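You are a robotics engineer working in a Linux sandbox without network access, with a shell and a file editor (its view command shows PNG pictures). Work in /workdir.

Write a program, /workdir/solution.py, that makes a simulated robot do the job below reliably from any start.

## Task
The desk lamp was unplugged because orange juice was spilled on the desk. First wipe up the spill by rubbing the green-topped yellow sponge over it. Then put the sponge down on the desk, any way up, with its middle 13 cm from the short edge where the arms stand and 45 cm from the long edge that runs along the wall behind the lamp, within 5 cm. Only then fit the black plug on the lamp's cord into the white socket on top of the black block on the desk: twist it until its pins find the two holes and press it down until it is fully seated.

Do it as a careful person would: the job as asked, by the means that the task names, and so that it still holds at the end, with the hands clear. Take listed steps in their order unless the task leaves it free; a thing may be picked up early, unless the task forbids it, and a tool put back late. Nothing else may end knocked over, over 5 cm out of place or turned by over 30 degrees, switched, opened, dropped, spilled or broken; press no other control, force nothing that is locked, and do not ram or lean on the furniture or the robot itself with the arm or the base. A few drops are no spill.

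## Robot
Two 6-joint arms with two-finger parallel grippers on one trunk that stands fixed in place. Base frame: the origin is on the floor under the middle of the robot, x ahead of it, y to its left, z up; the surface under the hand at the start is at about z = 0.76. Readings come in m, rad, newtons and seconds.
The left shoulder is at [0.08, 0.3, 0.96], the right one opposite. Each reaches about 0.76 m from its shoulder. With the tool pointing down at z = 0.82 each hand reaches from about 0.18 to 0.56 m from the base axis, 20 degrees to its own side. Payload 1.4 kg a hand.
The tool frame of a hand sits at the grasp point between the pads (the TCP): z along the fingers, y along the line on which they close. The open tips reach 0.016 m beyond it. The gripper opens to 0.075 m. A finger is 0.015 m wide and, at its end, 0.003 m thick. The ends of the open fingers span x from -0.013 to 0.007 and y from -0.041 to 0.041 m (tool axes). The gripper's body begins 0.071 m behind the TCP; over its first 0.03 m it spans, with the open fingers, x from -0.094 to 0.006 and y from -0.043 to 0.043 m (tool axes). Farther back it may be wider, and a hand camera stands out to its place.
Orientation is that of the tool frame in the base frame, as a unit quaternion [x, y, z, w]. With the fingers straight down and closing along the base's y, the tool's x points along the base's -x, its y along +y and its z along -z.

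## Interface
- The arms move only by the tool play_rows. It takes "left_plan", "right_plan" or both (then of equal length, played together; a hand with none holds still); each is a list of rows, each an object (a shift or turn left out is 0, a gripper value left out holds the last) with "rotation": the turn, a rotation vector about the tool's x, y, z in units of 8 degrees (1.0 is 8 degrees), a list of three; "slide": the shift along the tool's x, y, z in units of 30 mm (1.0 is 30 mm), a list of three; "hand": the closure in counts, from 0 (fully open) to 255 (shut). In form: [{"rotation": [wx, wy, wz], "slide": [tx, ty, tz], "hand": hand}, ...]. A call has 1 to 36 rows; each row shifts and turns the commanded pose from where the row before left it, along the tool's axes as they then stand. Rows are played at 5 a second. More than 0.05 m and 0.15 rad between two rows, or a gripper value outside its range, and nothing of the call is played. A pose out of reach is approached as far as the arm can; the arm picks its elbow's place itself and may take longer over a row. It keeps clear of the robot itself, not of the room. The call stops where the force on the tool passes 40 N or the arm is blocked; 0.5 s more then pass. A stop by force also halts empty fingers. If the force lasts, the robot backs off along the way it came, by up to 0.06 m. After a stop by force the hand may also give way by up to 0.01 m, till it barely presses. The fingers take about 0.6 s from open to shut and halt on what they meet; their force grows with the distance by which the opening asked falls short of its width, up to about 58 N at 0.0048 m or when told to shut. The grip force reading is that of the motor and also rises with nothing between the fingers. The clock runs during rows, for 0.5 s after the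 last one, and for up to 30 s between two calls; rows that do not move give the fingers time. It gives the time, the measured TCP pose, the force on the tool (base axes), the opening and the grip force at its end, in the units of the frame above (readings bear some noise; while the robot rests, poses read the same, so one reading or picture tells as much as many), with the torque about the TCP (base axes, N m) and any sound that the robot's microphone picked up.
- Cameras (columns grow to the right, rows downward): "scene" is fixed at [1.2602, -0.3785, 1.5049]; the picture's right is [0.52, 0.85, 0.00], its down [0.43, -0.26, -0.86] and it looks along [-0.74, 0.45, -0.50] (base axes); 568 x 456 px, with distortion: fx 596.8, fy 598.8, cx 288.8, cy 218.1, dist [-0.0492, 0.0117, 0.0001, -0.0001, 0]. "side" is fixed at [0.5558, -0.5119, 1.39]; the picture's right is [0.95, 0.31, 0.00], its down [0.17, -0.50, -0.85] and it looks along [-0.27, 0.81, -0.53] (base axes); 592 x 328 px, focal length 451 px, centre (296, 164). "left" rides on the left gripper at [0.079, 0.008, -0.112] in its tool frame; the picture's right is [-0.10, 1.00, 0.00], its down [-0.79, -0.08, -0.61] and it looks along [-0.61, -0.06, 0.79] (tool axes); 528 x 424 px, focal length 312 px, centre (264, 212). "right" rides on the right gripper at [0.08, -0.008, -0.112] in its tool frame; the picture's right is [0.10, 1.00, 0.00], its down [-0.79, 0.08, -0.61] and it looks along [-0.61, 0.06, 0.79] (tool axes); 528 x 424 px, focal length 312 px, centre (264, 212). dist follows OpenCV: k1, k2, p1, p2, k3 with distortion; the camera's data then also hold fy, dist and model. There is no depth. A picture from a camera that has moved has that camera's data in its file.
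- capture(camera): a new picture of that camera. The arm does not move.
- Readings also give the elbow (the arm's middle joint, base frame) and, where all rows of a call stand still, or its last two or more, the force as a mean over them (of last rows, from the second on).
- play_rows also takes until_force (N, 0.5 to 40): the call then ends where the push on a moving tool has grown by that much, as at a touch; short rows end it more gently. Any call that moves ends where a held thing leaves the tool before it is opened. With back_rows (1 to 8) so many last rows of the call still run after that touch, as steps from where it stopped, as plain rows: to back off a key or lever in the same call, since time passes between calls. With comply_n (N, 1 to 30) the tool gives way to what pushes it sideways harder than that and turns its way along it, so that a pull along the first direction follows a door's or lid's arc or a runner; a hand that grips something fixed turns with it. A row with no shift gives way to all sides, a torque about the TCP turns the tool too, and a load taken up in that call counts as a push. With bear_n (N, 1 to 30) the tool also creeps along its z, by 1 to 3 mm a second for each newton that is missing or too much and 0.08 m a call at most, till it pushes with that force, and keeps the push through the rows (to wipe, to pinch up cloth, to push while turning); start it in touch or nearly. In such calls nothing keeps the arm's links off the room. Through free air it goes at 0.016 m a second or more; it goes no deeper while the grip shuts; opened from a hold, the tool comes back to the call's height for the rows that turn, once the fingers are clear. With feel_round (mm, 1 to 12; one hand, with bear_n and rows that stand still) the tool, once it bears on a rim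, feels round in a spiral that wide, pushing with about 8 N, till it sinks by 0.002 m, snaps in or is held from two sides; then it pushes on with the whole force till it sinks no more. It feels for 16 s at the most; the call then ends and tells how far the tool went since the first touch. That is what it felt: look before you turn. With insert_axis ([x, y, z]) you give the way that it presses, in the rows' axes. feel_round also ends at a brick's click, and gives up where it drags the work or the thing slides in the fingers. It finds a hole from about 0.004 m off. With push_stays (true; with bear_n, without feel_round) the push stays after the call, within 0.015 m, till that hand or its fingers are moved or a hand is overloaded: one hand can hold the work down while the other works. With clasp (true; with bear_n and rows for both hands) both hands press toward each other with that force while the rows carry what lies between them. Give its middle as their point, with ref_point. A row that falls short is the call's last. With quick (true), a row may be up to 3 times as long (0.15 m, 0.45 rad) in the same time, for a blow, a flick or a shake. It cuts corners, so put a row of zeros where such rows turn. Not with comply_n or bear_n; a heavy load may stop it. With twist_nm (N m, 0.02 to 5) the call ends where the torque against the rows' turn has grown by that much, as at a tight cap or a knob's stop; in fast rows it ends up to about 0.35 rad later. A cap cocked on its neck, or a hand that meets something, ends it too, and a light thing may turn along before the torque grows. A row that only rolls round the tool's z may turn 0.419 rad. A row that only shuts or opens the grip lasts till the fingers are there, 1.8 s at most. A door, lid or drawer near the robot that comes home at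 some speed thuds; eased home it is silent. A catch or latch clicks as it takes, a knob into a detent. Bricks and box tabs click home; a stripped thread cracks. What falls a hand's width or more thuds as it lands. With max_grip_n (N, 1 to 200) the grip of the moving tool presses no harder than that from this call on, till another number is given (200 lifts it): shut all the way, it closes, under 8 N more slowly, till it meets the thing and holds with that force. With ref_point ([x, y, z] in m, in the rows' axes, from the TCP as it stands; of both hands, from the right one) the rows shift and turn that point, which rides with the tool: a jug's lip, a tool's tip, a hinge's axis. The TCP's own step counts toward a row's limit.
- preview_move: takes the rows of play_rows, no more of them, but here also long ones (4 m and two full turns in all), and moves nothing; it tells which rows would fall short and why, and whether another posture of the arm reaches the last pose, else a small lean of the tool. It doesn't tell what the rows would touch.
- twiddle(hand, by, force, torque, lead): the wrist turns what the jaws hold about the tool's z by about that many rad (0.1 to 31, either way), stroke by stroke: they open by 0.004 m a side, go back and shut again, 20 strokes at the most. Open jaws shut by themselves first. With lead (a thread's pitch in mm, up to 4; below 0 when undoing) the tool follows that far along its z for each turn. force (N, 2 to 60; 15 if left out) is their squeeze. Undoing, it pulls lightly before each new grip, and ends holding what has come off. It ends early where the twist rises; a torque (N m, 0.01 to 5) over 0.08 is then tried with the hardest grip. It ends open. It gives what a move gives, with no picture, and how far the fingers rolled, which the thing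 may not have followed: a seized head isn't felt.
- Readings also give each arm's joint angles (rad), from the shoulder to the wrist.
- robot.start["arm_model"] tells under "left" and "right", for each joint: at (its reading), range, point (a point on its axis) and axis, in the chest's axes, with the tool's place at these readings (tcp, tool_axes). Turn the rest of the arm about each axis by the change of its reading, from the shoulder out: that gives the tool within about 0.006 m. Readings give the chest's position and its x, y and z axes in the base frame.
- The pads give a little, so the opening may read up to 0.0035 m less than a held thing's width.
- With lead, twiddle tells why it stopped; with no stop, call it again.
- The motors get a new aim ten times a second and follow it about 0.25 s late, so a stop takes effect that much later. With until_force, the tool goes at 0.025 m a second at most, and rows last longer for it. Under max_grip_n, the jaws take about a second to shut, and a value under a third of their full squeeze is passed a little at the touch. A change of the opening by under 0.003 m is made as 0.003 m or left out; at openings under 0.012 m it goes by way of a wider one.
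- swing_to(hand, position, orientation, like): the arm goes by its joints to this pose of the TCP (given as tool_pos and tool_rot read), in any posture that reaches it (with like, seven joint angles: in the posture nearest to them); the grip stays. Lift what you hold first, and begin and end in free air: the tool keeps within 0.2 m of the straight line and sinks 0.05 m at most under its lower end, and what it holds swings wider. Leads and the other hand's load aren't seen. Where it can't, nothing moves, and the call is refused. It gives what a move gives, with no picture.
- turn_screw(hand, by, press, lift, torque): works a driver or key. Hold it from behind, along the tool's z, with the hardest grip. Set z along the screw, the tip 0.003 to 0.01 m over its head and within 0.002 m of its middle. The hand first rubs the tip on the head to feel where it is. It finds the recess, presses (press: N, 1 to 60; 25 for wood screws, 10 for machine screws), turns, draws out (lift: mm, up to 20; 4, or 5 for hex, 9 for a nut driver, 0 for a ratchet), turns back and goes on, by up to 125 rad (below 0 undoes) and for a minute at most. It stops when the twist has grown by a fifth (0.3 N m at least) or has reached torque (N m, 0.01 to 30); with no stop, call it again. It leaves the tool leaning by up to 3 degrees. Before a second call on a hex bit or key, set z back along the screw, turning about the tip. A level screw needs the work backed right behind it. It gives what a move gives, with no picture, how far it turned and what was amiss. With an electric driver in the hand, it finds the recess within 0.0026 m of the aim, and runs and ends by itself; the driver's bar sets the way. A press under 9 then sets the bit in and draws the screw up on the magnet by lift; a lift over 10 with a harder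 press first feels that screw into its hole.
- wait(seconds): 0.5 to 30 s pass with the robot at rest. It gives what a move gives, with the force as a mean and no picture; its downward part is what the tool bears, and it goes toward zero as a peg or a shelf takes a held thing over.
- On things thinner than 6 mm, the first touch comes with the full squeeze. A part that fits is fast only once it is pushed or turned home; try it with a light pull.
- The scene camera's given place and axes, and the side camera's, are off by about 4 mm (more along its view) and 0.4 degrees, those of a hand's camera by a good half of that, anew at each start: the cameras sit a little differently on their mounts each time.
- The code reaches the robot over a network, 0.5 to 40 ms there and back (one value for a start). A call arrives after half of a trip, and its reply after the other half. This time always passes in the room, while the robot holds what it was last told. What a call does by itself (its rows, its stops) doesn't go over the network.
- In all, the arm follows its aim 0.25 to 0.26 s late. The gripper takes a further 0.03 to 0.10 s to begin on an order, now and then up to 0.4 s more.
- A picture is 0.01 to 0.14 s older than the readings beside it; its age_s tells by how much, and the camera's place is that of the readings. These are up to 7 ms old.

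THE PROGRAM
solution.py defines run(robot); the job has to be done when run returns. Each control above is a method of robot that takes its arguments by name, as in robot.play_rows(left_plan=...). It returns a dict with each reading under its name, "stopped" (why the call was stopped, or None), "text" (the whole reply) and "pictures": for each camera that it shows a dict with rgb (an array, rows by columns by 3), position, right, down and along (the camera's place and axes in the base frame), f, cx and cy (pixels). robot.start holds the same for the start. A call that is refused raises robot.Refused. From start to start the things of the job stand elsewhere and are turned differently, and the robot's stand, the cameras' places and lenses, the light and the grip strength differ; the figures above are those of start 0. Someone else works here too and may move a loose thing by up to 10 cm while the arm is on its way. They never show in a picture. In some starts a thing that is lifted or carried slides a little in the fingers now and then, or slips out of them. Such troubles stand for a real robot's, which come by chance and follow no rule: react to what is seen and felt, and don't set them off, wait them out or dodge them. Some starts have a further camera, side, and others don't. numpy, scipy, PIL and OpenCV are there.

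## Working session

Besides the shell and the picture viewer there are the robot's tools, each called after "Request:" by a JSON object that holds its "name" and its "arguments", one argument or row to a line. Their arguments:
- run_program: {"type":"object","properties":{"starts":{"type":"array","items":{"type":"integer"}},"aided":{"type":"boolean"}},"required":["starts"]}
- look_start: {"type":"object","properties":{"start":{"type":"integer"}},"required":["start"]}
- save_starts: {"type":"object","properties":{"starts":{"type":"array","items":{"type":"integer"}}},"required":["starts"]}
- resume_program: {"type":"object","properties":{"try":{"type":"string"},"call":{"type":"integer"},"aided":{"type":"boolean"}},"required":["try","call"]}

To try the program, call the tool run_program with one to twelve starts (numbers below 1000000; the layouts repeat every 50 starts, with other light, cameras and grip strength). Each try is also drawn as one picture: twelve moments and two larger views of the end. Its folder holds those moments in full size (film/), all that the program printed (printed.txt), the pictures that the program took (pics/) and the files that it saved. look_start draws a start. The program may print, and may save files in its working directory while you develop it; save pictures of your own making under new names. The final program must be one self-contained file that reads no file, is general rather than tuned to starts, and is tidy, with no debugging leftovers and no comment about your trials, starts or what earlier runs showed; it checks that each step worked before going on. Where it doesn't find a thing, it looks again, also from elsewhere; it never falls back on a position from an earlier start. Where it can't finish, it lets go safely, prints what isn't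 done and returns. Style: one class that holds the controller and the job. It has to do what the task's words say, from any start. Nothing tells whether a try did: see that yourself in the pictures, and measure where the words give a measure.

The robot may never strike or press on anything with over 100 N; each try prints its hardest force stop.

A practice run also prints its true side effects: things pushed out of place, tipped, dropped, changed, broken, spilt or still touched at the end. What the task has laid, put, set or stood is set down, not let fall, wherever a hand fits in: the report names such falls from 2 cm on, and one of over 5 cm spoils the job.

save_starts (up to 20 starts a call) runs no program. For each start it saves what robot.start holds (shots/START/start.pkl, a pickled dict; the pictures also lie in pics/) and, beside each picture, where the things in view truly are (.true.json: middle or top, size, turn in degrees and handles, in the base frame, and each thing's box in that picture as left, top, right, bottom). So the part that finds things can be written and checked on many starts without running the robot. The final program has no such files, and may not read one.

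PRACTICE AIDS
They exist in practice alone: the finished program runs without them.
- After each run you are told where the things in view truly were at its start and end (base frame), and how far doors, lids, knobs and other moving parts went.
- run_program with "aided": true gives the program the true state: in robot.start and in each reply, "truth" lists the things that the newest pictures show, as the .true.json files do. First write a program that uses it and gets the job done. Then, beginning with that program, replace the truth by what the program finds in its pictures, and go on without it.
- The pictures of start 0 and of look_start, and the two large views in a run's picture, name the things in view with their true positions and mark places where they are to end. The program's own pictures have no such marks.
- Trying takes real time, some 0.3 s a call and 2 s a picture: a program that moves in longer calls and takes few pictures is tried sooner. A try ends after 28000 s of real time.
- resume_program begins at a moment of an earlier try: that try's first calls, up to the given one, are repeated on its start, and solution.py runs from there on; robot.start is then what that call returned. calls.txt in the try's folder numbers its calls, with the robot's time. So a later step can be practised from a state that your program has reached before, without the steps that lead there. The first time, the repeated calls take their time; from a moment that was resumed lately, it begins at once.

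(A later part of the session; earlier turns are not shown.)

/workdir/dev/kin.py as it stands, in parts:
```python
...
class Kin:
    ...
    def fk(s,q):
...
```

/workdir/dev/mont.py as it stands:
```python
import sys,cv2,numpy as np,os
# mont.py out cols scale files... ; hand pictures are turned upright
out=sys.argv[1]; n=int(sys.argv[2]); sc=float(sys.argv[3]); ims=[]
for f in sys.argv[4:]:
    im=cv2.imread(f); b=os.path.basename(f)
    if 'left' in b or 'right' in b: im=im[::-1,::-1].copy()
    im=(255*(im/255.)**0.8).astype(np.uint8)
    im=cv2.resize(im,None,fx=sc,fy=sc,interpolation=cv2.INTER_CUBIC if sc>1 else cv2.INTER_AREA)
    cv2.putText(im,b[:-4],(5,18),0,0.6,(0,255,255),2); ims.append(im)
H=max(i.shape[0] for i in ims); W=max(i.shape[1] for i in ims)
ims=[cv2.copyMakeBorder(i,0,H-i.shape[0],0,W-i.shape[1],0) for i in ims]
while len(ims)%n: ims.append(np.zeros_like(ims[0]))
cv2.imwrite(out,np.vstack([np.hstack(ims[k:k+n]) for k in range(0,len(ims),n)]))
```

View /tmp/m.png

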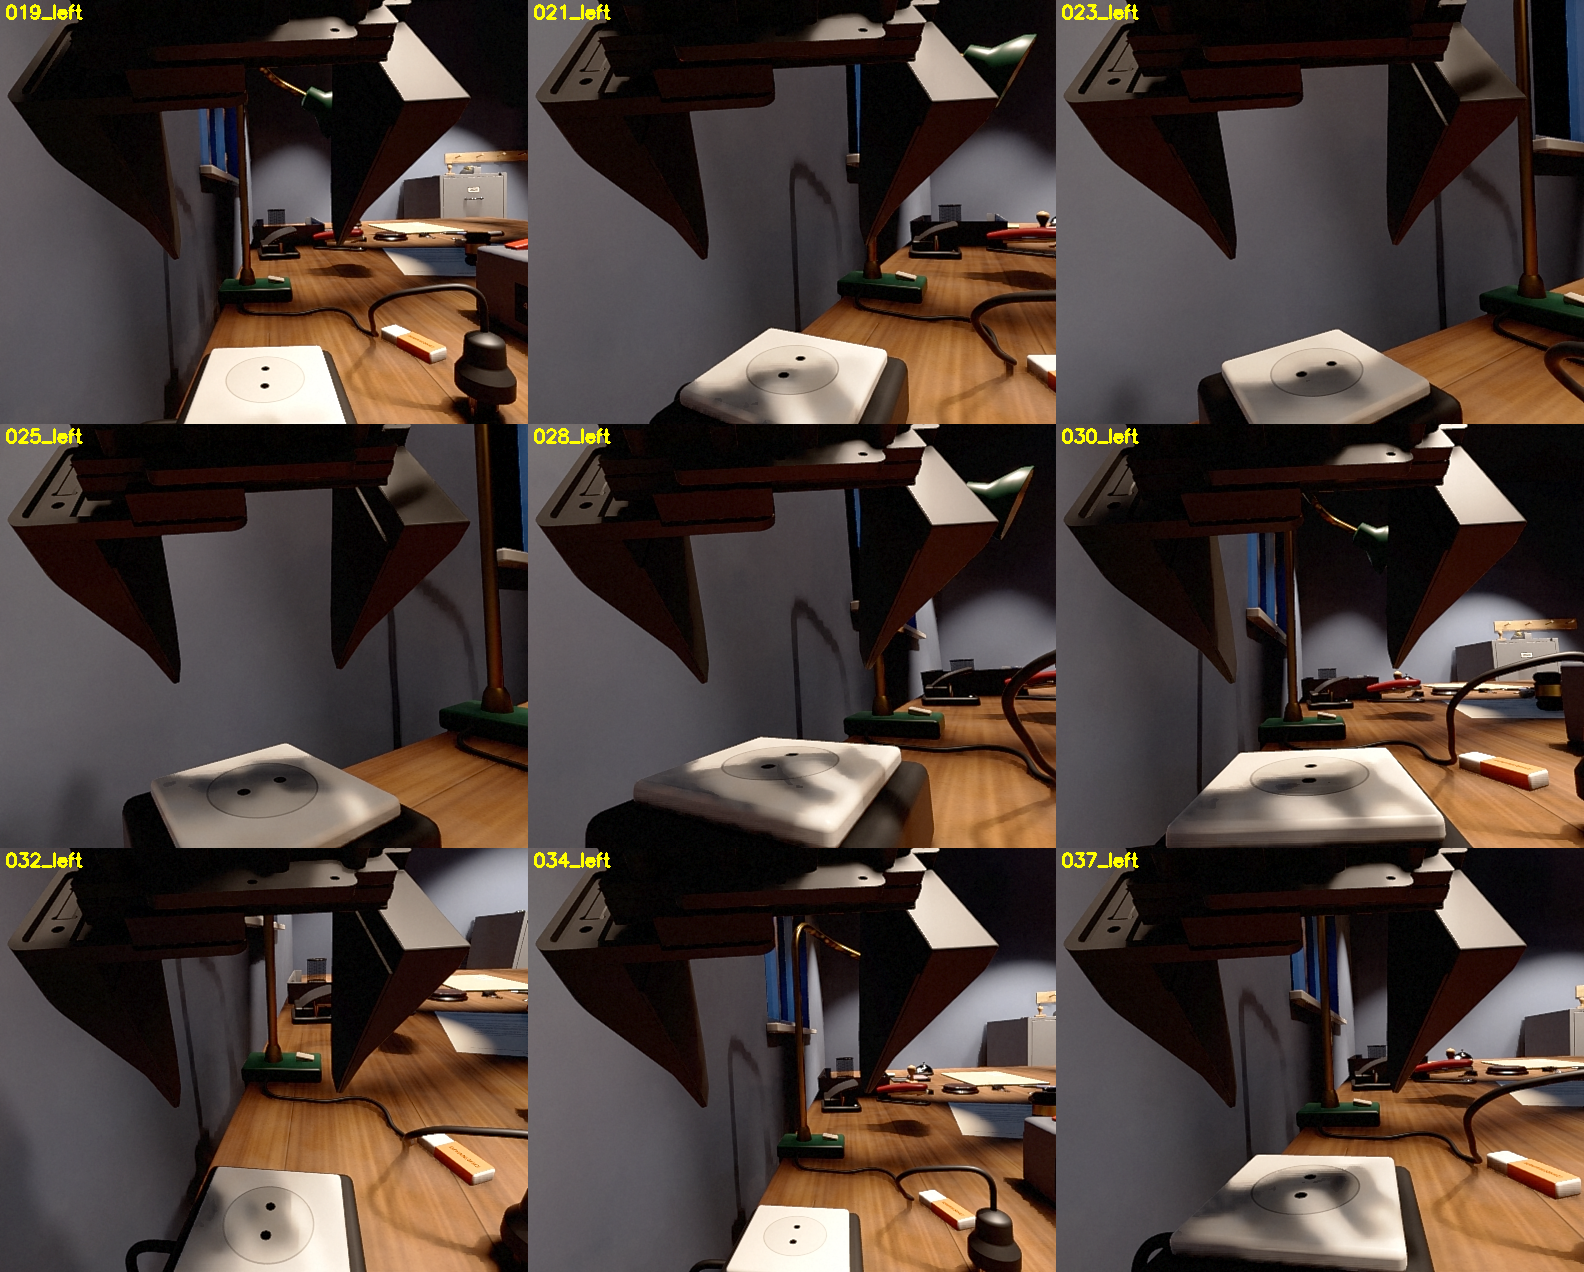

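```bash
cd /workdir && cat > dev/vis0.py <<'E'
import numpy as np, cv2
from scipy.spatial.transform import Rotation as Rot
from scipy.optimize import least_squares
def rot(v): return cv2.Rodrigues(np.asarray(v,float))[0]
def rotvec(R): return Rot.from_matrix(R).as_rotvec()
class View:
    def __init__(s,pic):
        s.rgb=np.asarray(pic['rgb']).astype(np.float32); s.p=np.array(pic['position'],float)
        s.R=Rot.from_matrix(np.c_[pic['right'],pic['down'],pic['along']]).as_matrix()
        s.f=np.array([pic['f'],pic.get('fy',pic['f'])]); s.c=np.array([pic['cx'],pic['cy']])-0.5
        s.k=np.array(pic.get('dist',[0]*5),float)
        s.grey=s.rgb.mean(2)
    def project(s,X):
        q=(np.asarray(X)-s.p)@s.R; u=q[...,:2]/np.maximum(q[...,2:],1e-3)
        r2=np.minimum((u*u).sum(-1,keepdims=True),1.0)
        return u*(1+r2*(s.k[0]+r2*s.k[1]))*s.f+s.c
def sample(im,uv):
    uv=np.asarray(uv,np.float32); f=uv.reshape(-1,2); n=len(f); pad=(-n)%1024
    f=np.vstack([f,np.zeros((pad,2),np.float32)]).reshape(-1,1024,2)
    o=cv2.remap(im,f,None,cv2.INTER_LINEAR,borderMode=cv2.BORDER_REPLICATE)
    return o.reshape((-1,)+im.shape[2:])[:n].reshape(uv.shape[:-1]+im.shape[2:])
E
cat > /tmp/a.py <<'E'
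import sys; sys.path.insert(0,'dev')
from vis0 import *; import pickle
from kin import Kin
log=pickle.load(open('runs/006_start5/log.pkl','rb'))
C=np.array([0.58,0.33,0.805]); H=np.array([[-.0095,0,0],[.0095,0,0]])
t=np.linspace(0,2*np.pi,90,endpoint=False)
def fit(v,RR=0.025):
    cl=cv2.morphologyEx(cv2.GaussianBlur(v.grey,(0,0),0.7),cv2.MORPH_CLOSE,np.ones((13,19)))
    bh=(cl-v.grey)/(cl+10)
    n,lab,st,ce=cv2.connectedComponentsWithStats(((bh>0.5)&(cl>35)).astype(np.uint8))
    h=v.project(C+H); c=[ce[i] for i in range(1,n) if 12<st[i,4]<200 and st[i,2]<18 and np.linalg.norm(ce[i]-h.mean(0))<60]
    a,b=min(((a,b) for a in c for b in c if a is not b),key=lambda ab:np.linalg.norm(ab[1]-ab[0]-h[1]+h[0])+0.05*np.linalg.norm(ab[0]-h[0]))
    hs=np.array([a,b]); x=np.zeros(6)
    ring=np.c_[np.cos(t),np.sin(t),0*t]
    P=lambda x,X: v.project(X@rot(x[3:]).T+C+x[:3])
    x=least_squares(lambda x:np.r_[(P(x,H)-hs).ravel(),x[:3]/0.01,x[3:]/0.05],x).x
    L=np.log(cv2.GaussianBlur(v.grey,(0,0),0.6)+10)
    for rng in (6,4,2,2):
        u=P(x,ring*RR); tg=np.roll(u,-1,0)-np.roll(u,1,0); nn=np.c_[tg[:,1],-tg[:,0]]; nn/=np.linalg.norm(nn,axis=1)[:,None]
        o=np.arange(-rng,rng+.01,.1); pr=lambda k: sample(L,u[:,None]+nn[:,None]*(o+k)[None,:,None])
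        val=np.minimum(pr(-2),pr(2))-pr(0); j=val.argmax(1); w=np.clip(val.max(1)/0.03,0,1); tgt=u+nn*o[j][:,None]
        f=lambda x:np.r_[(P(x,H)-hs).ravel()*3,((P(x,ring*RR)-tgt)*nn).sum(1)*w*2,x[:3]/0.03,x[3:]/0.2]
        r=least_squares(f,x,loss='cauchy'); x=r.x
    return x,np.round(r.fun[:4]/3,2),np.median(abs(r.fun[4:-6]))/2
for r,q in log:
    if 'left' not in q['pictures']: continue
    v=View(q['pictures']['left']); x,hr,res=fit(v)
    Q=rot(x[3:]); p=np.array(r['left_tool_pos']); Rt=Rot.from_quat(r['left_tool_rot']).as_matrix()
    true=Q.T@(p-C-x[:3])+C
    print(np.round(r['left_joint angles'],2),'dp',np.round((true-p)*1e3,1),'drot',np.round(np.degrees(-x[3:]),1),'tool',np.round(np.degrees(Rt.T@-x[3:]),1),hr,round(res,2))
E
python3 /tmp/a.py
```

```text
[-0.08  0.26  0.    2.04 -0.03  1.52 -0.04] dp [-5.8 -4.6 -2.2] drot [-1.8  0.9  3.4] tool [-1.6  0.9 -3.5] [-0.08 -0.06 -0.08 -0.1 ] 0.13
[0.08 0.44 0.   1.86 0.04 2.   0.4 ] dp [-2.2 -5.3 -0.5] drot [-1.1 -0.7  3.9] tool [-2.2 -0.2 -3.5] [-0.18 -0.04 -0.15 -0.12] 0.2
[0.18 0.72 0.   1.36 0.69 2.38 1.07] dp [ 1.9 -4.3  1.5] drot [ 0.9 -2.3  2.5] tool [-0.9 -1.9 -2.8] [-0.    0.22  0.19 -0.  ] 0.19Traceback (most recent call last):
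  File "/tmp/a.py", line 27, in <module>
    v=View(q['pictures']['left']); x,hr,res=fit(v)
                                            ~~~^^^
  File "/tmp/a.py", line 12, in fit
    a,b=min(((a,b) for a in c for b in c if a is not b),key=lambda ab:np.linalg.norm(ab[1]-ab[0]-h[1]+h[0])+0.05*np.linalg.norm(ab[0]-h[0]))
        ~~~^^^^^^^^^^^^^^^^^^^^^^^^^^^^^^^^^^^^^^^^^^^^^^^^^^^^^^^^^^^^^^^^^^^^^^^^^^^^^^^^^^^^^^^^^^^^^^^^^^^^^^^^^^^^^^^^^^^^^^^^^^^^^^^^^
ValueError: min() iterable argument is empty
```

```bash
cd /workdir && sed -i 's/(bh>0.5)&(cl>35)/(bh>0.45)\&(cl>20)/; s/    v=View(q\[.pictures.\]\[.left.\]); x,hr,res=fit(v)/    v=View(q["pictures"]["left"])\n    try: x,hr,res=fit(v)\n    except Exception: print("-"); continue/' /tmp/a.py && python3 /tmp/a.py
```

```text
[-0.08  0.26  0.    2.04 -0.03  1.52 -0.04] dp [-5.8 -5.1 -2.1] drot [-1.7  0.9  3.8] tool [-1.9  1.  -3.7] [-0.11  0.09 -0.11 -0.16] 0.11
[0.08 0.44 0.   1.86 0.04 2.   0.4 ] dp [-2.3 -5.2 -0.5] drot [-1.1 -0.7  3.8] tool [-2.1 -0.2 -3.4] [-0.04 -0.04 -0.03 -0.09] 0.19
[0.18 0.72 0.   1.36 0.69 2.38 1.07] dp [ 1.9 -4.2  1.4] drot [ 0.9 -2.3  2.4] tool [-0.9 -1.9 -2.8] [0.04 0.16 0.19 0.01] 0.2
[0.12 0.76 0.   1.36 0.59 2.37 0.99] dp [ 1.9 -7.4  1.5] drot [ 0.8 -2.6  3.6] tool [-1.6 -1.9 -3.8] [ 0.04  0.02  0.26 -0.67] 0.11
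[ 0.08  0.57  0.    1.92 -0.3   2.08  0.34] dp [-1.9 -7.9 -3. ] drot [-1.4 -0.8  3.7] tool [-2.3  0.  -3.3] [ 0.05  0.07  0.09 -0.23] 0.09
[-0.08  0.51  0.    2.04 -0.44  1.5  -0.04] dp [-3.4 -6.4 -4.9] drot [-2.4  0.8  3.7] tool [-2.   0.7 -3.9] [-0.05  0.29 -0.06 -0.21] 0.09
[-0.05  0.67  0.    1.3   0.62  1.63  0.1 ] dp [-3.7 -4.3 -1.8] drot [-0.1 -0.4  3.8] tool [-1.8 -0.4 -3.3] [ 0.11  0.15  0.21 -0.27] 0.12
[0.02 0.06 0.   2.1  0.14 1.71 0.13] dp [-5.5 -4.   0. ] drot [-1.4  0.1  3.9] tool [-2.1  0.3 -3.6] [-0.04  0.14 -0.02 -0.01] 0.11
[-0.02  0.53  0.    1.87 -0.13  1.7   0.1 ] dp [-3.2 -7.2 -2.6] drot [-1.5  0.2  4. ] tool [-2.2  0.5 -3.7] [ 0.1  -0.04  0.14 -0.11] 0.1
[-0.05  0.53  0.    1.86 -0.13  1.68  0.09] dp [-2.8 -7.3 -2.7] drot [-1.1 -0.1  3.2] tool [-1.8  0.2 -2.9] [ 0.12 -0.3   0.15 -0.58] 0.09
[-0.07  0.53  0.    1.86 -0.13  1.66  0.07] dp [-3.  -6.8 -3. ] drot [-1.6  0.   3.6] tool [-1.8  0.3 -3.5] [-0.03  0.09 -0.01 -0.25] 0.09
[-0.05  0.53  0.    1.86 -0.13  1.66  0.08] dp [-3.  -3.6 -3.2] drot [-1.6  0.2  3.9] tool [-2.1  0.5 -3.6] [ 0.08  0.01  0.11 -0.31] 0.07
[-0.03  0.53  0.    1.86 -0.13  1.68  0.09] dp [-3.5 -4.5 -2.5] drot [-1.6  0.2  3.6] tool [-1.8  0.5 -3.5] [ 0.17  0.04  0.37 -0.33] 0.1
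[-0.03  0.52  0.    1.84 -0.07  1.68  0.09] dp [-4.  -4.4 -3.2] drot [-1.6  0.5  3.8] tool [-1.9  0.8 -3.6] [ 0.05  0.06  0.08 -0.25] 0.09
[-0.03  0.52  0.    1.85 -0.13  1.68  0.09] dp [-3.4 -4.9 -1.9] drot [-1.7  0.   4. ] tool [-2.2  0.3 -3.8] [ 0.1   0.05  0.16 -0.42] 0.1
[-0.03  0.56  0.    1.82 -0.12  1.68  0.09] dp [-3.5 -5.4 -2.6] drot [-1.7  0.3  3.9] tool [-2.   0.6 -3.7] [ 0.01  0.33  0.04 -0.4 ] 0.06
[-0.03  0.53  0.    1.9  -0.14  1.68  0.09] dp [ 9.6 -2.5 -9.6] drot [-1.2  0.3  3.4] tool [-1.9  0.5 -3.1] [ 2.917e+01 -7.780e+00  1.000e-02 -8.400e-01] 0.0
```

```bash
cd /workdir && cat >> /tmp/a.py <<'E'
s=pickle.load(open('shots/5/start.pkl','rb')); k=Kin(s,'left'); obs=[]
for r,q in log:
    if 'left' not in q['pictures']: continue
    v=View(q['pictures']['left']); x,hr,res=fit(v)
    if abs(hr).max()>2: continue
    Q=rot(x[3:]); p=np.array(r['left_tool_pos']); Rt=Rot.from_quat(r['left_tool_rot']).as_matrix()
    obs.append((np.array(r['left_joint angles'])[k.k],p,Rt,Q.T@(p-C-x[:3])+C,Q.T@Rt))
def res(x,pr=True):
    o=[]
    for q,p,R,pt,Rtrue in obs:
        p0,R0,_,_=k.fk(q); p1,R1,_,_=k.fk(q+x[:6])
        o.append(np.r_[(p+p1-p0+R@x[6:9]-pt)*1e3,np.degrees(rotvec(R1@R0.T@R@Rtrue.T))*3])
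    return np.r_[np.ravel(o),x[:6]/0.04,x[6:]/0.002] if pr else np.array(o)
r=least_squares(res,np.zeros(9)); print(np.round(np.degrees(r.x[:6]),2),np.round(r.x[6:]*1e3,1)); print(np.round(res(r.x,False)/[1,1,1,3,3,3],1))
print([np.round((k.fk(q)[0]-p)*1e3,1) for q,p,*_ in obs[:5]])
E
python3 /tmp/a.py | tail -19
```

```text
[-0.03  0.53  0.    1.9  -0.14  1.68  0.09] dp [ 9.6 -2.5 -9.6] drot [-1.2  0.3  3.4] tool [-1.9  0.5 -3.1] [ 2.917e+01 -7.780e+00  1.000e-02 -8.400e-01] 0.0
[ 0.69  0.42 -0.44  0.79  2.44  4.11] [ 2.5 -2.7 -2.7]
[[ 1.7  0.6 -0.7  0.1 -0.2  0. ]
 [ 0.3 -0.7 -0.5  0.1 -0.2 -0.1]
 [-0.2 -1.4  0.3 -0.1 -0.2  0.3]
 [-0.4  1.5 -0.1  0.   0.2 -0.8]
 [-0.2  1.6  1.  -0.1 -0.4 -0.3]
 [-0.3  1.4  0.7  0.   0.  -0.2]
 [-0.3 -1.3  0.8  0.   0.9  0.3]
 [ 2.1 -0.4 -1.5 -0.   0.  -0.1]
 [-0.4  1.6  0.   0.  -0.1 -0.2]
 [-0.7  1.7  0.1 -0.4  0.2  0.6]
 [-0.5  1.1  0.3 -0.   0.2  0.2]
 [-0.6 -2.1  0.5 -0.   0.  -0.1]
 [-0.1 -1.1 -0.2  0.1 -0.   0.2]
 [ 0.4 -1.2  0.7  0.1 -0.3  0.1]
 [-0.2 -0.7 -0.9  0.   0.2 -0.3]
 [-0.1 -0.3 -0.1  0.2 -0.1 -0.1]]
[array([-0.2, -0.1,  0. ]), array([0.3, 0. , 0.5]), array([-0.2, -0.5,  0.2]), array([-0.2, -0.2, -0.2]), array([-0.4, -0.2,  0.4])]
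```

```bash
mkdir -p /workdir/src && cd /workdir && cat > src/a_head.py <<'E'
"""Wipe up the spill, put the sponge away, and plug the desk lamp in."""

from types import SimpleNamespace as Record

import cv2
import numpy as np
from scipy.optimize import least_squares
from scipy.spatial.transform import Rotation

UP = np.array([0.0, 0.0, 1.0])
DESK_Z = 0.76

# The arm: link lengths, and the grasp point as seen from the wrist's yaw axis.
SHOULDER_OUT, UPPER_ARM, FOREARM, FOREARM_KINK, WRIST_LINK = 0.02, 0.264, 0.2522, 0.2402, 0.074
WRIST_TO_TCP = np.array([0.044, 0.0, 0.1663])
JOINTS = [0, 1, 3, 4, 5, 6]
FULL_OPENING = 0.075


class GiveUp(Exception):
    """A step of the job cannot be finished."""


def unit(v):
    v = np.asarray(v, float)
    return v / np.maximum(np.linalg.norm(v, axis=-1, keepdims=True), 1e-12)


def rot(vector):
    return cv2.Rodrigues(np.asarray(vector, float))[0]


def rotvec(matrix):
    return Rotation.from_matrix(matrix).as_rotvec()


def heading(azimuth):
    return np.stack([np.cos(azimuth), np.sin(azimuth), np.zeros_like(azimuth, float)], -1)


def azimuth_of(v):
    return np.arctan2(v[..., 1], v[..., 0])


def wrap(angle, period=2 * np.pi):
    return (angle + period / 2) % period - period / 2


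def leaning(azimuth, lean):
    """Tool axes with the fingers leaning from straight down toward an azimuth."""
    return rot(UP * azimuth) @ rot([0.0, np.pi - lean, 0.0])


class LampJob:
E
cat > src/b_arm.py <<'E'
    def __init__(self, robot):
        self.robot = robot
        self.state = robot.start
        self.side = "left"
        self.aim = {side: self.read_pose(side) for side in ("left", "right")}
        self.joint_error = np.zeros(6)
        self.friction = np.array([0.006, 0.012, 0.012, 0.008, 0.008, 0.008])

    # ------------------------------------------------------------ kinematics

    def shoulder(self, side=None):
        point = self.robot.start["arm_model"][side or self.side]["point"][0]
        return np.array([point[0], point[1], 0.0]) + self.robot.start["chest position"]

    def forward(self, q):
        """The tool's position and axes at these joint angles."""
        mirror = 1.0 if self.side == "left" else -1.0
        angles = np.array([q[1], q[1] + q[2] - FOREARM_KINK, q[1] + q[2] + q[3]])
        links = np.array([UPPER_ARM, FOREARM, WRIST_LINK])
        swing = rot(UP * -mirror * q[0])
        axes = (swing @ rot([0, angles[2], 0]) @ rot([-mirror * (q[4] - np.pi / 2), 0, 0])
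                @ rot(UP * -mirror * q[5]))
        wrist = swing @ [SHOULDER_OUT + links @ np.sin(angles), 0, links @ np.cos(angles)]
        return self.shoulder() + wrist + axes @ WRIST_TO_TCP, axes

    def inverse(self, p, axes):
        """Joint angles for tool poses, and how far (rad) they stay from the joints' limits."""
        mirror = 1.0 if self.side == "left" else -1.0
        wrist = p - axes @ WRIST_TO_TCP - self.shoulder()
        swing = azimuth_of(wrist)
        out, across = heading(swing), heading(swing + np.pi / 2)
        x, z = axes[..., 0], axes[..., 2]
        sideways = np.clip((z * across).sum(-1), -1, 1)
        link = unit(z - sideways[..., None] * across)
        pitch = np.arctan2((link * out).sum(-1), link[..., 2]) % (2 * np.pi)
        r = (wrist * out).sum(-1) - SHOULDER_OUT - WRIST_LINK * np.sin(pitch)
        h = wrist[..., 2] - WRIST_LINK * np.cos(pitch)
        cosine = (r * r + h * h - UPPER_ARM ** 2 - FOREARM ** 2) / (2 * UPPER_ARM * FOREARM)
        bend = np.arccos(np.clip(cosine, -1, 1))
        upper = np.arctan2(r, h) - np.arctan2(FOREARM * np.sin(bend), UPPER_ARM + FOREARM * np.cos(bend))
        unrolled = np.cross(across, link)
        roll = np.arctan2((np.cross(unrolled, x) * z).sum(-1), (unrolled * x).sum(-1))
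        elbow = bend + FOREARM_KINK
        q = np.stack([-mirror * swing, upper, elbow, pitch - upper - elbow,
                      np.pi / 2 + mirror * np.arcsin(sideways), -mirror * roll], -1)
        limits = np.array(self.robot.start["arm_model"][self.side]["range"])[JOINTS]
        margin = np.minimum(q - limits[:, 0], limits[:, 1] - q).min(-1)
        return q, np.minimum(margin, np.where(cosine < 1, bend - 0.2, 0.8 - cosine))

    def read_pose(self, side=None):
        side = side or self.side
        return (np.array(self.state[side + "_tool_pos"]),
                Rotation.from_quat(self.state[side + "_tool_rot"]).as_matrix())

    def read_joints(self):
        return np.array(self.state[self.side + "_joint angles"])[JOINTS]

    def corrected(self, p, axes, q, error):
        """Where a pose that was read at joint angles q lies, given the joints' errors."""
        p0, axes0 = self.forward(q)
        p1, axes1 = self.forward(q + error)
        turn = axes1 @ axes0.T
        return p1 + turn @ (p - p0), turn @ axes

    def pose(self):
        """The calibrated pose of the tool."""
        return self.corrected(*self.read_pose(), self.read_joints(), self.joint_error)

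    def opening(self):
        return self.state[self.side + "_grip_width"]

    # ---------------------------------------------------------------- motion

    def play(self, poses, opening=None, **options):
        """Lead the commanded pose through these poses; tell whether all rows ran."""
        for first in range(0, len(poses), 36):
            part = poses[first:first + 36]
            rows, (p, axes) = [], self.aim[self.side]
            for p1, axes1 in part:
                rows.append({"slide": (axes.T @ (p1 - p) / 0.03).tolist(),
                             "rotation": (rotvec(axes.T @ axes1) / np.radians(8)).tolist()})
                if opening is not None:
                    rows[-1]["hand"] = int(round(255 * (1 - opening / FULL_OPENING)))
                p, axes = p1, axes1
            self.state = self.robot.play_rows(**{self.side + "_plan": rows}, **options)
            self.aim[self.side] = part[-1]
            if self.state["stopped"]:
                self.aim[self.side] = self.read_pose()
                return False
        return True

    @staticmethod
    def line(start, end, step=0.03, turn=0.12):
        """Poses along the straight way from one pose to another."""
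        shift, twist = end[0] - start[0], rotvec(end[1] @ start[1].T)
        count = max(1, int(np.ceil(max(np.linalg.norm(shift) / step, np.linalg.norm(twist) / turn))))
        return [(start[0] + shift * k / count, rot(twist * k / count) @ start[1])
                for k in range(1, count + 1)]
E
cat > dev/devtools.py <<'E'

import pickle
class Dev(LampJob):
    def __init__(s,robot):
        super().__init__(robot); s.log=[]; s.truth=robot.start.get('truth')
    def show(s,tag=''):
        r=s.state; k=s.side; p,R=s.pose()
        print(tag,'t',r['time'],'p',np.round(p,4),'az %.0f lean %.0f'%(np.degrees(azimuth_of(R[:,1]))-90,np.degrees(np.arccos(-R[2,2]))),'F',r[k+'_wrist_force'],'T',r[k+'_ft_torque'],'w',r[k+'_grip_width'],r[k+'_grip_force'],(r['stopped'] or '')[:90])
        ex=[l for l in r['text'].split('\n') if not l.startswith(('left','right','time','chest','stopped'))]
        if ex: print('     ',ex)
        s.truth=r.get('truth'); s.plug()
    def thing(s,n):
        for t in s.truth or []:
            if t['name']==n: return t
    def plug(s):
        t=s.thing('lamp plug')
        if t: print('      plug',t['centre'],t['yaw'],t['tilt'])
        return t
    def cap(s,c=None):
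        q=s.robot.capture(camera=c or s.side); s.truth=q.get('truth'); s.log.append((s.state,q,s.pose())); return q
    def save(s): pickle.dump(s.log,open('log.pkl','wb'))
E
cat > dev/e4.py <<'E'
def run(robot):
    d=Dev(robot); D=np.radians; rng=np.random.default_rng(0)
    p,R=d.read_pose(); print(d.forward(d.read_joints())[0]-p, d.inverse(p,R), d.read_joints())
    print(robot.preview_move(left_plan=[{'slide':[0,0,1]}])['text'])
    out=[]
    for base,az,ln in (([0.45,0.2,0.92],0,30),([0.6,0.25,0.93],30,50),([0.72,0.25,0.93],0,60)):
        q,_=d.inverse(np.array(base),leaning(D(az),D(ln)))
        for k in range(14):
            q1=q+rng.normal(size=6)*(0.03 if k<8 else 0.012)
            d.play(d.line(d.aim['left'],d.forward(q1),step=0.03 if k%2 else 0.01)+[d.forward(q1)]*(2*(k%3==0)))
            qm=d.read_joints(); print(np.round((q1-qm)*1e3).astype(int),'moved',np.round((qm-out[-1])*1e3).astype(int) if out else '',d.state['stopped'] or ''); out.append(qm)
E
cat src/a_head.py src/b_arm.py dev/devtools.py dev/e4.py > solution.py
```

```text
(no output)
```

Request:
{"name": "run_program", "arguments": {
  "starts": [5,1],
  "aided": true
}}

```text
start 5: the program ran to its end; ended at 55 s after 43 calls; force stops 0; side effects: sponge was laid on the spill, not wiped over it; picture: runs/007_start5/film.png
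truly, at the start (base frame, m): sponge middle [0.38, 0.21, 0.776]; desk middle [1.185, -0.23, 0.38], turned 0.0 degrees; lamp plug middle [0.604, 0.177, 0.789], turned 103.0 degrees; desk socket middle [0.58, 0.33, 0.794], turned 0.0 degrees; coin middle [0.515, -0.19, 0.761], turned 50.0 degrees; coin middle [0.48, -0.235, 0.761], turned 150.0 degrees; magnifying glass middle [0.4, -0.31, 0.769], turned 12.0 degrees; coin middle [0.565, -0.175, 0.761], turned 100.0 degrees; coin middle [0.55, -0.23, 0.761], turned 0.0 degrees; note checker middle [0.68, 0.02, 0.804], turned 0.0 degrees
truly, at the end (base frame, m): sponge middle [0.38, 0.21, 0.776]; desk middle [1.185, -0.23, 0.38], turned 0.0 degrees; lamp plug middle [0.604, 0.177, 0.789], turned 103.0 degrees; desk socket middle [0.58, 0.33, 0.794], turned 0.0 degrees; lamp cord middle [0.72, 0.256, 0.79]; eraser middle [0.7, 0.185, 0.766], turned 25.0 degrees; desk lamp switch middle [0.88, 0.319, 0.785], turned to 12.0 degrees (shut -12.0, open 12.0); note checker switch middle [0.75, 0.036, 0.851], turned to -12.0 degrees (shut -12.0, open 12.0); note checker middle [0.68, 0.02, 0.804], turned 0.0 degrees; coin middle [0.515, -0.19, 0.761], turned 50.0 degrees; coin middle [0.48, -0.235, 0.761], turned 150.0 degrees; magnifying glass middle [0.4, -0.31, 0.769], turned 12.0 degrees; coin middle [0.565, -0.175, 0.761], turned 100.0 degrees; coin middle [0.55, -0.23, 0.761], turned 0.0 degrees; socket block cord middle [0.58, 0.416, 0.538]
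truly, parts that move: note checker switch turns from -12 (shut) to 12 (open) degrees: -12 at the start, -12 to -12 on the way, -12 at the end; desk lamp switch turns from -12 (shut) to 12 (open) degrees: 12 at the start, 12 to 12 on the way, 12 at the end
.18946601, 0.10366316, 1.65581026, 1.37931414, 1.57743945,
       0.18745669]), np.float64(0.15657585648160888)) [0.188 0.103 1.656 1.381 1.578 0.188]
every row is in reach
[ 2 10  3 -4  9  0] moved  
[-4  8 -7 -7 -3 -9] moved [ 42  34 -30 -38   9   0] 
[ -3  -9 -12   4  -2  -9] moved [-110  -18  -12    5    1  -11] 
[ 0 22  3  4 -5  0] moved [79  7 19 63  0 11] 
[ 3 -8 -8 -8  1 -5] moved [ 12   2  -8 -57   0   1] 
[-5 -6  3  3  0  0] moved [-50 -11   7  33  21  -1] 
[ 5 -4  9  3 -8  9] moved [  1   0  22  29 -36  26] 
[  0   5   1 -16   5   3] moved [ 65  18  -7 -36  68  19] 
[-7 -2 -3 -2 -8 -8] moved [-12   0   0 -19 -30 -40] 
[  0 -11  -2   2  -7  -6] moved [-44  -2   0  19 -16 -18] 
[  5 -11   7  -3   3  -1] moved [  5 -19   7  -9   9   0] 
[ 4 17 -9  2  1  4] moved [ 26   2   2 -26  -2   7] 
[ 2 -5 -4 11 -4  3] moved [-5 -2 10  2 -3  4] 
[ -5   8 -12   7  -4  -6] moved [ -5  19 -12  12   3 -16] 
[ -4  20 -28  12   7   9] moved [-106  354 -401 -114  374  333] 
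[  6  15 -11  -6   4  -4] moved [ 20  34 -47 -43  33  -7] 
[  5  -9 -10  -5   1   0] moved [ 14 -41 -28 -21  11  -5] 
[-2 -9  2  1 -6 -4] moved [ -3 -15  54  -2 -30  -7] 
[-3 14 -6  3  8 -8] moved [-61  21 -35  40   5  -8] 
[  3 -14   0   9  11   6] moved [82 -6 54 12 25 14] 
[  4  13  -1 -14  -8  -8] moved [  2  21 -40 -41 -11 -44] 
[  2  -5 -13   4  -4   8] moved [-65   0  -7  -6 -31  16] 
[4 3 4 8 8 5] moved [45  0  0 39 36  8] 
[-6  2 -1  3 -4 -3] moved [-22   0   9  -2   0  -1] 
[  5 -12  -8  -2  -4   5] moved [ 21  -5 -20  -2 -14   1] 
[ 4 -7 -1  2  1 -5] moved [ -6   0   6  -9   4 -21] 
[ 5 -9 -5  0  8  5] moved [  6   0   0 -20   0   4] 
[  1 -11   2  15   2   0] moved [-6  0 29 13  0 -9] 
[ -5  21 -24  11  -7  -8] moved [ -62  297 -326 -254 -426 -447] 
[ -4  -2 -48  21  -9  -8] moved [-32  -9 -52  19 -84 -19] 
[ -2  -5 -14   8  10   4] moved [-26 -23  28 -23  26  11] 
[-3 11 -9  4 -2 -5] moved [ -7  56 -13  -5 -33 -46] 
[  2 -13 -21  19   2  10] moved [ 42 -19  -7  49  16   7] 
[  2   4 -11  -2   1  12] moved [-47   2 -21 -47  -9  37] 
[  5 -23  10  -6   9   8] moved [ 35  -4   4 -16  26  24] 
[ -2  34 -38  31  10  -6] moved [-13  26  19  19   7 -10] 
[ -3 -11 -19  13   1  -8] moved [ -3 -31  -5  37  14 -40] 
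[ -2   2 -17  11   7   7] moved [ -9   2   2 -18   7   8] 
[  0 -14  -6  -4   4  10] moved [  0  -4 -13 -19   6  18] 
[ -4 -13 -18   5  -4  -4] moved [ -5  -3  -1  -3 -44 -19] 
[ 6 -1 -6 15 10  9] moved [21 -2 19 -4 44  3] 
[ -3  26 -23  11  -1   4] moved [-12   7   3  -5  -7   2]

start 1: the program ran to its end; ended at 56 s after 43 calls; force stops 0; side effects: sponge was laid on the spill, not wiped over it; picture: runs/007_start1/film.png
truly, at the start (base frame, m): sponge middle [0.346, 0.269, 0.776]; desk middle [1.135, -0.18, 0.38], turned 0.0 degrees; lamp plug middle [0.557, 0.251, 0.789], turned -30.0 degrees; desk socket middle [0.53, 0.38, 0.794], turned 0.0 degrees; coin middle [0.465, -0.14, 0.761], turned 50.0 degrees; coin middle [0.43, -0.185, 0.761], turned 150.0 degrees; coin middle [0.515, -0.125, 0.761], turned 100.0 degrees; magnifying glass middle [0.35, -0.26, 0.769], turned 12.0 degrees; coin middle [0.5, -0.18, 0.761], turned 0.0 degrees; note checker middle [0.63, 0.07, 0.804], turned 0.0 degrees
truly, at the end (base frame, m): sponge middle [0.346, 0.269, 0.776]; desk middle [1.135, -0.18, 0.38], turned 0.0 degrees; lamp plug middle [0.557, 0.251, 0.789], turned -30.0 degrees; desk socket middle [0.53, 0.38, 0.794], turned 0.0 degrees; lamp cord middle [0.688, 0.288, 0.792]; eraser middle [0.65, 0.235, 0.766], turned 25.0 degrees; note checker switch middle [0.7, 0.086, 0.851], turned to -12.0 degrees (shut -12.0, open 12.0); desk lamp switch middle [0.83, 0.369, 0.785], turned to 12.0 degrees (shut -12.0, open 12.0); note checker middle [0.63, 0.07, 0.804], turned 0.0 degrees; coin middle [0.465, -0.14, 0.761], turned 50.0 degrees; coin middle [0.43, -0.185, 0.761], turned 150.0 degrees; coin middle [0.515, -0.125,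 0.761], turned 100.0 degrees; magnifying glass middle [0.35, -0.26, 0.769], turned 12.0 degrees; coin middle [0.5, -0.18, 0.761], turned 0.0 degrees; usb stick middle [0.74, -0.12, 0.764], turned 40.0 degrees
truly, parts that move: note checker switch turns from -12 (shut) to 12 (open) degrees: -12 at the start, -12 to -12 on the way, -12 at the end; desk lamp switch turns from -12 (shut) to 12 (open) degrees: 12 at the start, 12 to 12 on the way, 12 at the end
,  1.49235134,  1.56680638,
        0.069884  ]), np.float64(0.04353866183877253)) [ 0.073 -0.028  1.676  1.492  1.567  0.072]
every row is in reach
[ 3 17 -2 -5  1 -2] moved  
[  2  12 -14  -5  -1  -8] moved [ 36  37 -28 -41   0  -3] 
[ -4  -6 -15   6  -2  -5] moved [-103  -17  -15    5    3  -14] 
[ 3 24 -3  6 -5  5] moved [75  8 21 63 -1 10] 
[  5  -3 -10 -11   2   1] moved [ 13  -1 -11 -51   0   0] 
[ 3 -5  2  7  5  3] moved [-56  -7   5  26  17   2] 
[  7  -3   1  10 -12   7] moved [  7   0  30  25 -28  31] 
[ 6 10 -8 -7  5  6] moved [ 61  14  -7 -37  65  14] 
[ -2   3 -12   4 -11  -7] moved [-11   0   0 -16 -28 -38] 
[-1 -8 -9  7 -6 -1] moved [-38   0  -2  20 -19 -21] 
[  5 -16   7  -4   4   3] moved [  4 -11   0  -4   8   0] 
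[ 1  5 -3 -8 -5  1] moved [ 29   9  -3 -16   6  14] 
[ -3 -17  11  -4  -5   4] moved [-3 -2  0  6 -9  0] 
[  1  13 -11   5  -1  -6] moved [-16   2   2   0   0 -14] 
[ -3  16 -15   5   6   3] moved [-101  363 -412 -109  377  339] 
[ 10  17 -16   0   6  -3] moved [ 17  28 -30 -56  30 -14] 
[  4 -11 -13  -3   6  -2] moved [ 19 -37 -30 -17   8  -2] 
[ -2 -10  -1   3  -8  -1] moved [ -3 -16  54  -3 -22 -12] 
[ -2  18 -20  21   3  -3] moved [-63  16 -24  24   8 -11] 
[  6  -9 -19  23   9   5] moved [80 -7 59 17 21 21] 
[  5  23 -25   3  -5  -4] moved [  4  16 -35 -45 -15 -49] 
[  2   5 -23  10  -4   9] moved [-63   0 -21   5 -28  18] 
[  4  13 -13   9   8   3] moved [45  0  7 44 36 12] 
[ -1  14 -11   2  -2   3] moved [-28  -2   2   0  -3  -9] 
[  4  -3 -12   1  -5   7] moved [ 27  -2 -26  -5 -11   4] 
[ 1  2  1 -4  3 -3] moved [ -4   0   0   0   2 -21] 
[  4   0  -3 -14   5   4] moved [  4   0   0 -13   4   7] 
[-2 -3 23  1  0 -3] moved [-4  2 10 13  0 -7] 
[ -1  17 -15   6  -6  -4] moved [ -68  309 -314 -262 -430 -454] 
[ -1 -13 -16  11  -7  -3] moved [-31  -2 -76  24 -84 -19] 
[ -1 -12  -5  -2   3   8] moved [-25 -28  52 -24  35  12] 
[-1 19 -6  1 -2 -3] moved [ -8  42  -7 -11 -40 -44] 
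[  5 -21  -9   7   1   3] moved [ 41  -3 -16  58  16  16] 
[ 1 -2 -8  4  1  9] moved [-43   0 -12 -65  -9  33] 
[  5 -16   6  -8   7   9] moved [ 35 -18  10  -8  28  20] 
[ 1  5  0 13  4  0] moved [-16  63 -22  35  11 -16] 
[  1 -17   3   4   8  -4] moved [ -5 -54  10  28   1 -37] 
[ 1 -3 -1  2  5  6] moved [ -7   0   9 -18  16  12] 
[  0 -16 -13   1   5   7] moved [  3  -7   9 -33   2  20] 
[ -5 -16 -13   7  -6  -4] moved [ -5  -2 -13   0 -40 -21] 
[ 5 -8  8  1 10  5] moved [21  2 11 12 42  7] 
[-3 20 -9  2 -2  2] moved [-12   7   3 -10  -7   0]
```

```bash
cd /workdir; R=$(ls -d runs/*start5 | tail -1); cut -c1-250 $R/printed.txt | head -34
```

```text
[-0.0003653   0.00052347  0.00018495] (array([0.18946601, 0.10366316, 1.65581026, 1.37931414, 1.57743945,
       0.18745669]), np.float64(0.15657585648160888)) [0.188 0.103 1.656 1.381 1.578 0.188]
every row is in reach
[ 2 10  3 -4  9  0] moved  
[-4  8 -7 -7 -3 -9] moved [ 42  34 -30 -38   9   0] 
[ -3  -9 -12   4  -2  -9] moved [-110  -18  -12    5    1  -11] 
[ 0 22  3  4 -5  0] moved [79  7 19 63  0 11] 
[ 3 -8 -8 -8  1 -5] moved [ 12   2  -8 -57   0   1] 
[-5 -6  3  3  0  0] moved [-50 -11   7  33  21  -1] 
[ 5 -4  9  3 -8  9] moved [  1   0  22  29 -36  26] 
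[  0   5   1 -16   5   3] moved [ 65  18  -7 -36  68  19] 
[-7 -2 -3 -2 -8 -8] moved [-12   0   0 -19 -30 -40] 
[  0 -11  -2   2  -7  -6] moved [-44  -2   0  19 -16 -18] 
[  5 -11   7  -3   3  -1] moved [  5 -19   7  -9   9   0] 
[ 4 17 -9  2  1  4] moved [ 26   2   2 -26  -2   7] 
[ 2 -5 -4 11 -4  3] moved [-5 -2 10  2 -3  4] 
[ -5   8 -12   7  -4  -6] moved [ -5  19 -12  12   3 -16] 
[ -4  20 -28  12   7   9] moved [-106  354 -401 -114  374  333] 
[  6  15 -11  -6   4  -4] moved [ 20  34 -47 -43  33  -7] 
[  5  -9 -10  -5   1   0] moved [ 14 -41 -28 -21  11  -5] 
[-2 -9  2  1 -6 -4] moved [ -3 -15  54  -2 -30  -7] 
[-3 14 -6  3  8 -8] moved [-61  21 -35  40   5  -8] 
[  3 -14   0   9  11   6] moved [82 -6 54 12 25 14] 
[  4  13  -1 -14  -8  -8] moved [  2  21 -40 -41 -11 -44] 
[  2  -5 -13   4  -4   8] moved [-65   0  -7  -6 -31  16] 
[4 3 4 8 8 5] moved [45  0  0 39 36  8] 
[-6  2 -1  3 -4 -3] moved [-22   0   9  -2   0  -1] 
[  5 -12  -8  -2  -4   5] moved [ 21  -5 -20  -2 -14   1] 
[ 4 -7 -1  2  1 -5] moved [ -6   0   6  -9   4 -21] 
[ 5 -9 -5  0  8  5] moved [  6   0   0 -20   0   4] 
[  1 -11   2  15   2   0] moved [-6  0 29 13  0 -9] 
[ -5  21 -24  11  -7  -8] moved [ -62  297 -326 -254 -426 -447] 
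[ -4  -2 -48  21  -9  -8] moved [-32  -9 -52  19 -84 -19] 
[ -2  -5 -14   8  10   4] moved [-26 -23  28 -23  26  11] 
```

```bash
cd /workdir && cat > dev/e5.py <<'E'
def run(robot):
    d=Dev(robot); D=np.radians; rng=np.random.default_rng(0)
    def err(t):
        p,R=d.read_pose(); return t[0]-p, rotvec(t[1]@R.T)
    for base,az,ln in (([0.55,0.2,0.92],20,50),([0.72,0.25,0.90],10,60)):
      for mode in ('plain','dither','dither2','plain','dither','dither2'):
        t=(np.array(base)+rng.normal(size=3)*0.008,leaning(D(az),D(ln)))
        d.play(d.line(d.aim['left'],t)); o=[]
        for k in range(4):
            e,w=err(t); o.append(str(np.round(e*1e3,1)))
            a=d.aim['left']
            if mode=='plain' or k>0 and mode=='dither2':
                d.play([(a[0]+e,rot(w)@a[1])])
            else:
                if k>0: a=(a[0]+e,rot(w)@a[1])
                q,_=d.inverse(*a); ps=[]
                for j,amp in enumerate(np.linspace(1.6,0.2,8)):
                    ps+= [d.forward(q+(-1)**j*amp*d.friction*np.array([1,1,-1,1,1,1]))]*2
                d.play(ps+[a])
        e,w=err(t); print(mode,' '.join(o),np.round(e*1e3,1),np.round(np.degrees(w),1))
E
cat src/a_head.py src/b_arm.py dev/devtools.py dev/e5.py > solution.py
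```

```text
(no output)
```

Request:
{"name": "run_program", "arguments": {
  "starts": [5],
  "aided": true
}}

```text
start 5: the program ran to its end; ended at 111 s after 60 calls; force stops 0; side effects: sponge was laid on the spill, not wiped over it; picture: runs/008_start5/film.png
truly, at the start (base frame, m): sponge middle [0.38, 0.21, 0.776]; desk middle [1.185, -0.23, 0.38], turned 0.0 degrees; lamp plug middle [0.604, 0.177, 0.789], turned 103.0 degrees; desk socket middle [0.58, 0.33, 0.794], turned 0.0 degrees; coin middle [0.515, -0.19, 0.761], turned 50.0 degrees; coin middle [0.48, -0.235, 0.761], turned 150.0 degrees; magnifying glass middle [0.4, -0.31, 0.769], turned 12.0 degrees; coin middle [0.565, -0.175, 0.761], turned 100.0 degrees; coin middle [0.55, -0.23, 0.761], turned 0.0 degrees; note checker middle [0.68, 0.02, 0.804], turned 0.0 degrees
truly, at the end (base frame, m): sponge middle [0.38, 0.21, 0.776]; desk middle [1.185, -0.23, 0.38], turned 0.0 degrees; lamp plug middle [0.604, 0.177, 0.789], turned 103.0 degrees; desk socket middle [0.58, 0.33, 0.794], turned 0.0 degrees; lamp cord middle [0.72, 0.256, 0.79]; eraser middle [0.7, 0.185, 0.766], turned 25.0 degrees; desk lamp switch middle [0.88, 0.319, 0.785], turned to 12.0 degrees (shut -12.0, open 12.0); note checker switch middle [0.75, 0.036, 0.851], turned to -12.0 degrees (shut -12.0, open 12.0); note checker middle [0.68, 0.02, 0.804], turned 0.0 degrees; coin middle [0.515, -0.19, 0.761], turned 50.0 degrees; coin middle [0.48, -0.235, 0.761], turned 150.0 degrees; magnifying glass middle [0.4, -0.31, 0.769], turned 12.0 degrees; coin middle [0.565, -0.175, 0.761], turned 100.0 degrees; coin middle [0.55, -0.23, 0.761], turned 0.0 degrees; socket block cord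 middle [0.58, 0.416, 0.538]; usb stick middle [0.79, -0.17, 0.764], turned 40.0 degrees
truly, parts that move: note checker switch turns from -12 (shut) to 12 (open) degrees: -12 at the start, -12 to -12 on the way, -12 at the end; desk lamp switch turns from -12 (shut) to 12 (open) degrees: 12 at the start, 12 to 12 on the way, 12 at the end
plain [ 0.9  0.9 -3.6] [-0.1  0.3  0.9] [-0.2  0.1  0.8] [-0.2 -0.2  0.9] [-0.1 -0.3  0.8] [-0.  -0.  -0.1]
dither [ 0.1 -1.4 -0.8] [ 0.5 -0.9  1.8] [1.5 0.5 0.7] [-1.3  1.1 -0.7] [-1.4  0.  -2. ] [ 0.1  0.1 -0. ]
dither2 [-0.1  2.4 -6.4] [ 1.8 -0.1  3.4] [ 1.3 -0.1  2.7] [0.6 0.1 1.4] [-1.5  0.1 -1.3] [-0.   0.1 -0.2]
plain [-0.8  0.   4.3] [ 2.9 -1.3  4.8] [ 1.2 -1.   0.9] [-1.7  0.3 -4.3] [-0.6  0.5 -3.3] [0.1 0.5 0. ]
dither [-0.3  0.2  1.2] [1.7 0.  2.6] [-0.5 -0.6 -0.8] [-0.3  1.  -1.5] [0.6 0.  1.2] [-0.  -0.   0.2]
dither2 [ 1.1  0.2 -3.9] [1.3 1.2 2.7] [ 1.4 -1.   2.9] [-0.4 -0.2  0.4] [-1.4 -0.4 -0.4] [0.1 0.3 0.1]
plain [-0.5 -0.3 -6. ] [-0.3  0.1  1.1] [-0.3  0.5  0.7] [-0.3  0.4  0.9] [ 0.2 -0.1  1.6] [-0.4 -0.2  0.1]
dither [ 1.6 -2.4 -6.8] [0.7 0.6 3.6] [ 0.8 -0.   2.6] [-1.1 -0.6 -5.4] [1.1 0.7 1.7] [-0.1 -0.3  0.3]
dither2 [ 3.2  2.6 10.7] [2.4 0.5 2. ] [-1.4 -0.  -5.6] [-0.1  0.2 -1.4] [-0.1  0.1 -0.9] [ 0.1  0.2 -0. ]
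plain [ 2.  -2.9 12.5] [0.6 1.4 0.6] [0.6 0.9 0.6] [-1.1  1.  -3.1] [-1.2  0.7 -3. ] [0.1 0.6 0. ]
dither [-0.4  1.3 -1.6] [ 2.1 -0.1  3.2] [-0.7  0.2  0. ] [-1.1  0.7 -2.3] [1.3 0.1 1.3] [-0.1 -0.4  0.1]
dither2 [  1.6   3.1 -10.9] [2.3 0.8 0.9] [ 0.7  0.7 -2.1] [-1.6  0.4 -5.1] [-1.1  0.5 -1.4] [ 0.1  0.1 -0. ]
```

```bash
cd /workdir && cat >> src/b_arm.py <<'E'

    def as_read(self, p, axes):
        """The pose that the readings show when the tool is truly at this one."""
        q, _ = self.inverse(p, axes)
        return self.corrected(p, axes, q, -self.joint_error)

    def move(self, p, axes=None, within=None, step=0.03, **options):
        """Go straight to a pose; with a tolerance, aim off until the soft joints are there."""
        goal = self.as_read(np.asarray(p, float), self.pose()[1] if axes is None else axes)
        if not self.play(self.line(self.aim[self.side], goal, step), **options):
            return False
        return within is None or self.settle(goal, within)

    def settle(self, goal, within):
        for attempt in range(6):
            now, aim = self.read_pose(), self.aim[self.side]
            miss, twist = goal[0] - now[0], rotvec(goal[1] @ now[1].T)
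            if np.linalg.norm(miss) < within:
                break
            gain = 1.0 if attempt == 0 else 0.8
            lead = aim[0] + gain * miss - goal[0]
            lead *= min(1.0, 0.02 / np.linalg.norm(lead))
            if not self.play(self.line(aim, (goal[0] + lead, rot(gain * twist) @ aim[1]))):
                return False
        return True

    def grip(self, opening, **options):
        self.play([self.aim[self.side]] * 2, opening, **options)
E
cat >> dev/devtools.py <<'E'
    def mv(s,tag,*a,**k): r=s.move(*a,**k); s.show(tag); return r
    def gr(s,*a,**k): s.grip(*a,**k); s.show('grip')
    def still(s,n=8): s.play([s.aim[s.side]]*n); s.show('still')
E
cat > dev/e6.py <<'E'
def run(robot):
    d=Dev(robot); D=np.radians; d.joint_error=D([0.69,0.42,-0.44,0.79,2.44,4.11])
    G=np.array([-0.001,0,0.006])
    def pick(az,ln):
        c=np.array(d.plug()['centre']); R=leaning(D(az),D(ln)); g=np.array([c[0],c[1],0.810])-R@G
        d.mv('pre',g-0.05*heading(D(az))+[0,0,0.03],R,within=0.004,opening=0.06); d.cap()
        d.mv('pre2',g-0.03*heading(D(az)),R,within=0.002,step=0.01); d.cap()
        d.mv('in',g,R,within=0.002,step=0.01); d.cap()
        d.gr(0); d.cap()
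        d.mv('lift',g+[0,0,0.025],R,step=0.01); d.cap()
    def put(xy,az,ln):
        R=leaning(D(az),D(ln)); g=np.array([xy[0],xy[1],0.810])-R@G
        d.mv('over',g+[0,0,0.02],R,within=0.003); d.cap()
        d.mv('down',g-[0,0,0.006],R,step=0.005); d.cap()
        d.gr(0.032); d.still(); d.gr(0.06); d.still()
        d.mv('back',g-0.05*heading(D(az))+[0,0,0.01],R,step=0.015); d.cap(); d.cap('scene')
    pick(20,60)
    put([0.56,0.19],55,60)
    pick(-10,60)
    put([0.52,0.20],-10,60)
    d.save()
E
cat src/a_head.py src/b_arm.py dev/devtools.py dev/e6.py > solution.py
cat > dev/last.sh <<'E'
#!/bin/bash
# last.sh cols scale [pattern]
cd /workdir; R=$(ls -dt runs/* | head -1); echo $R
python3 dev/mont.py /tmp/m.png $1 $2 $(ls $R/pics/*$3*.png | grep -v /000)
E
chmod +x dev/last.sh
```

```text
(no output)
```

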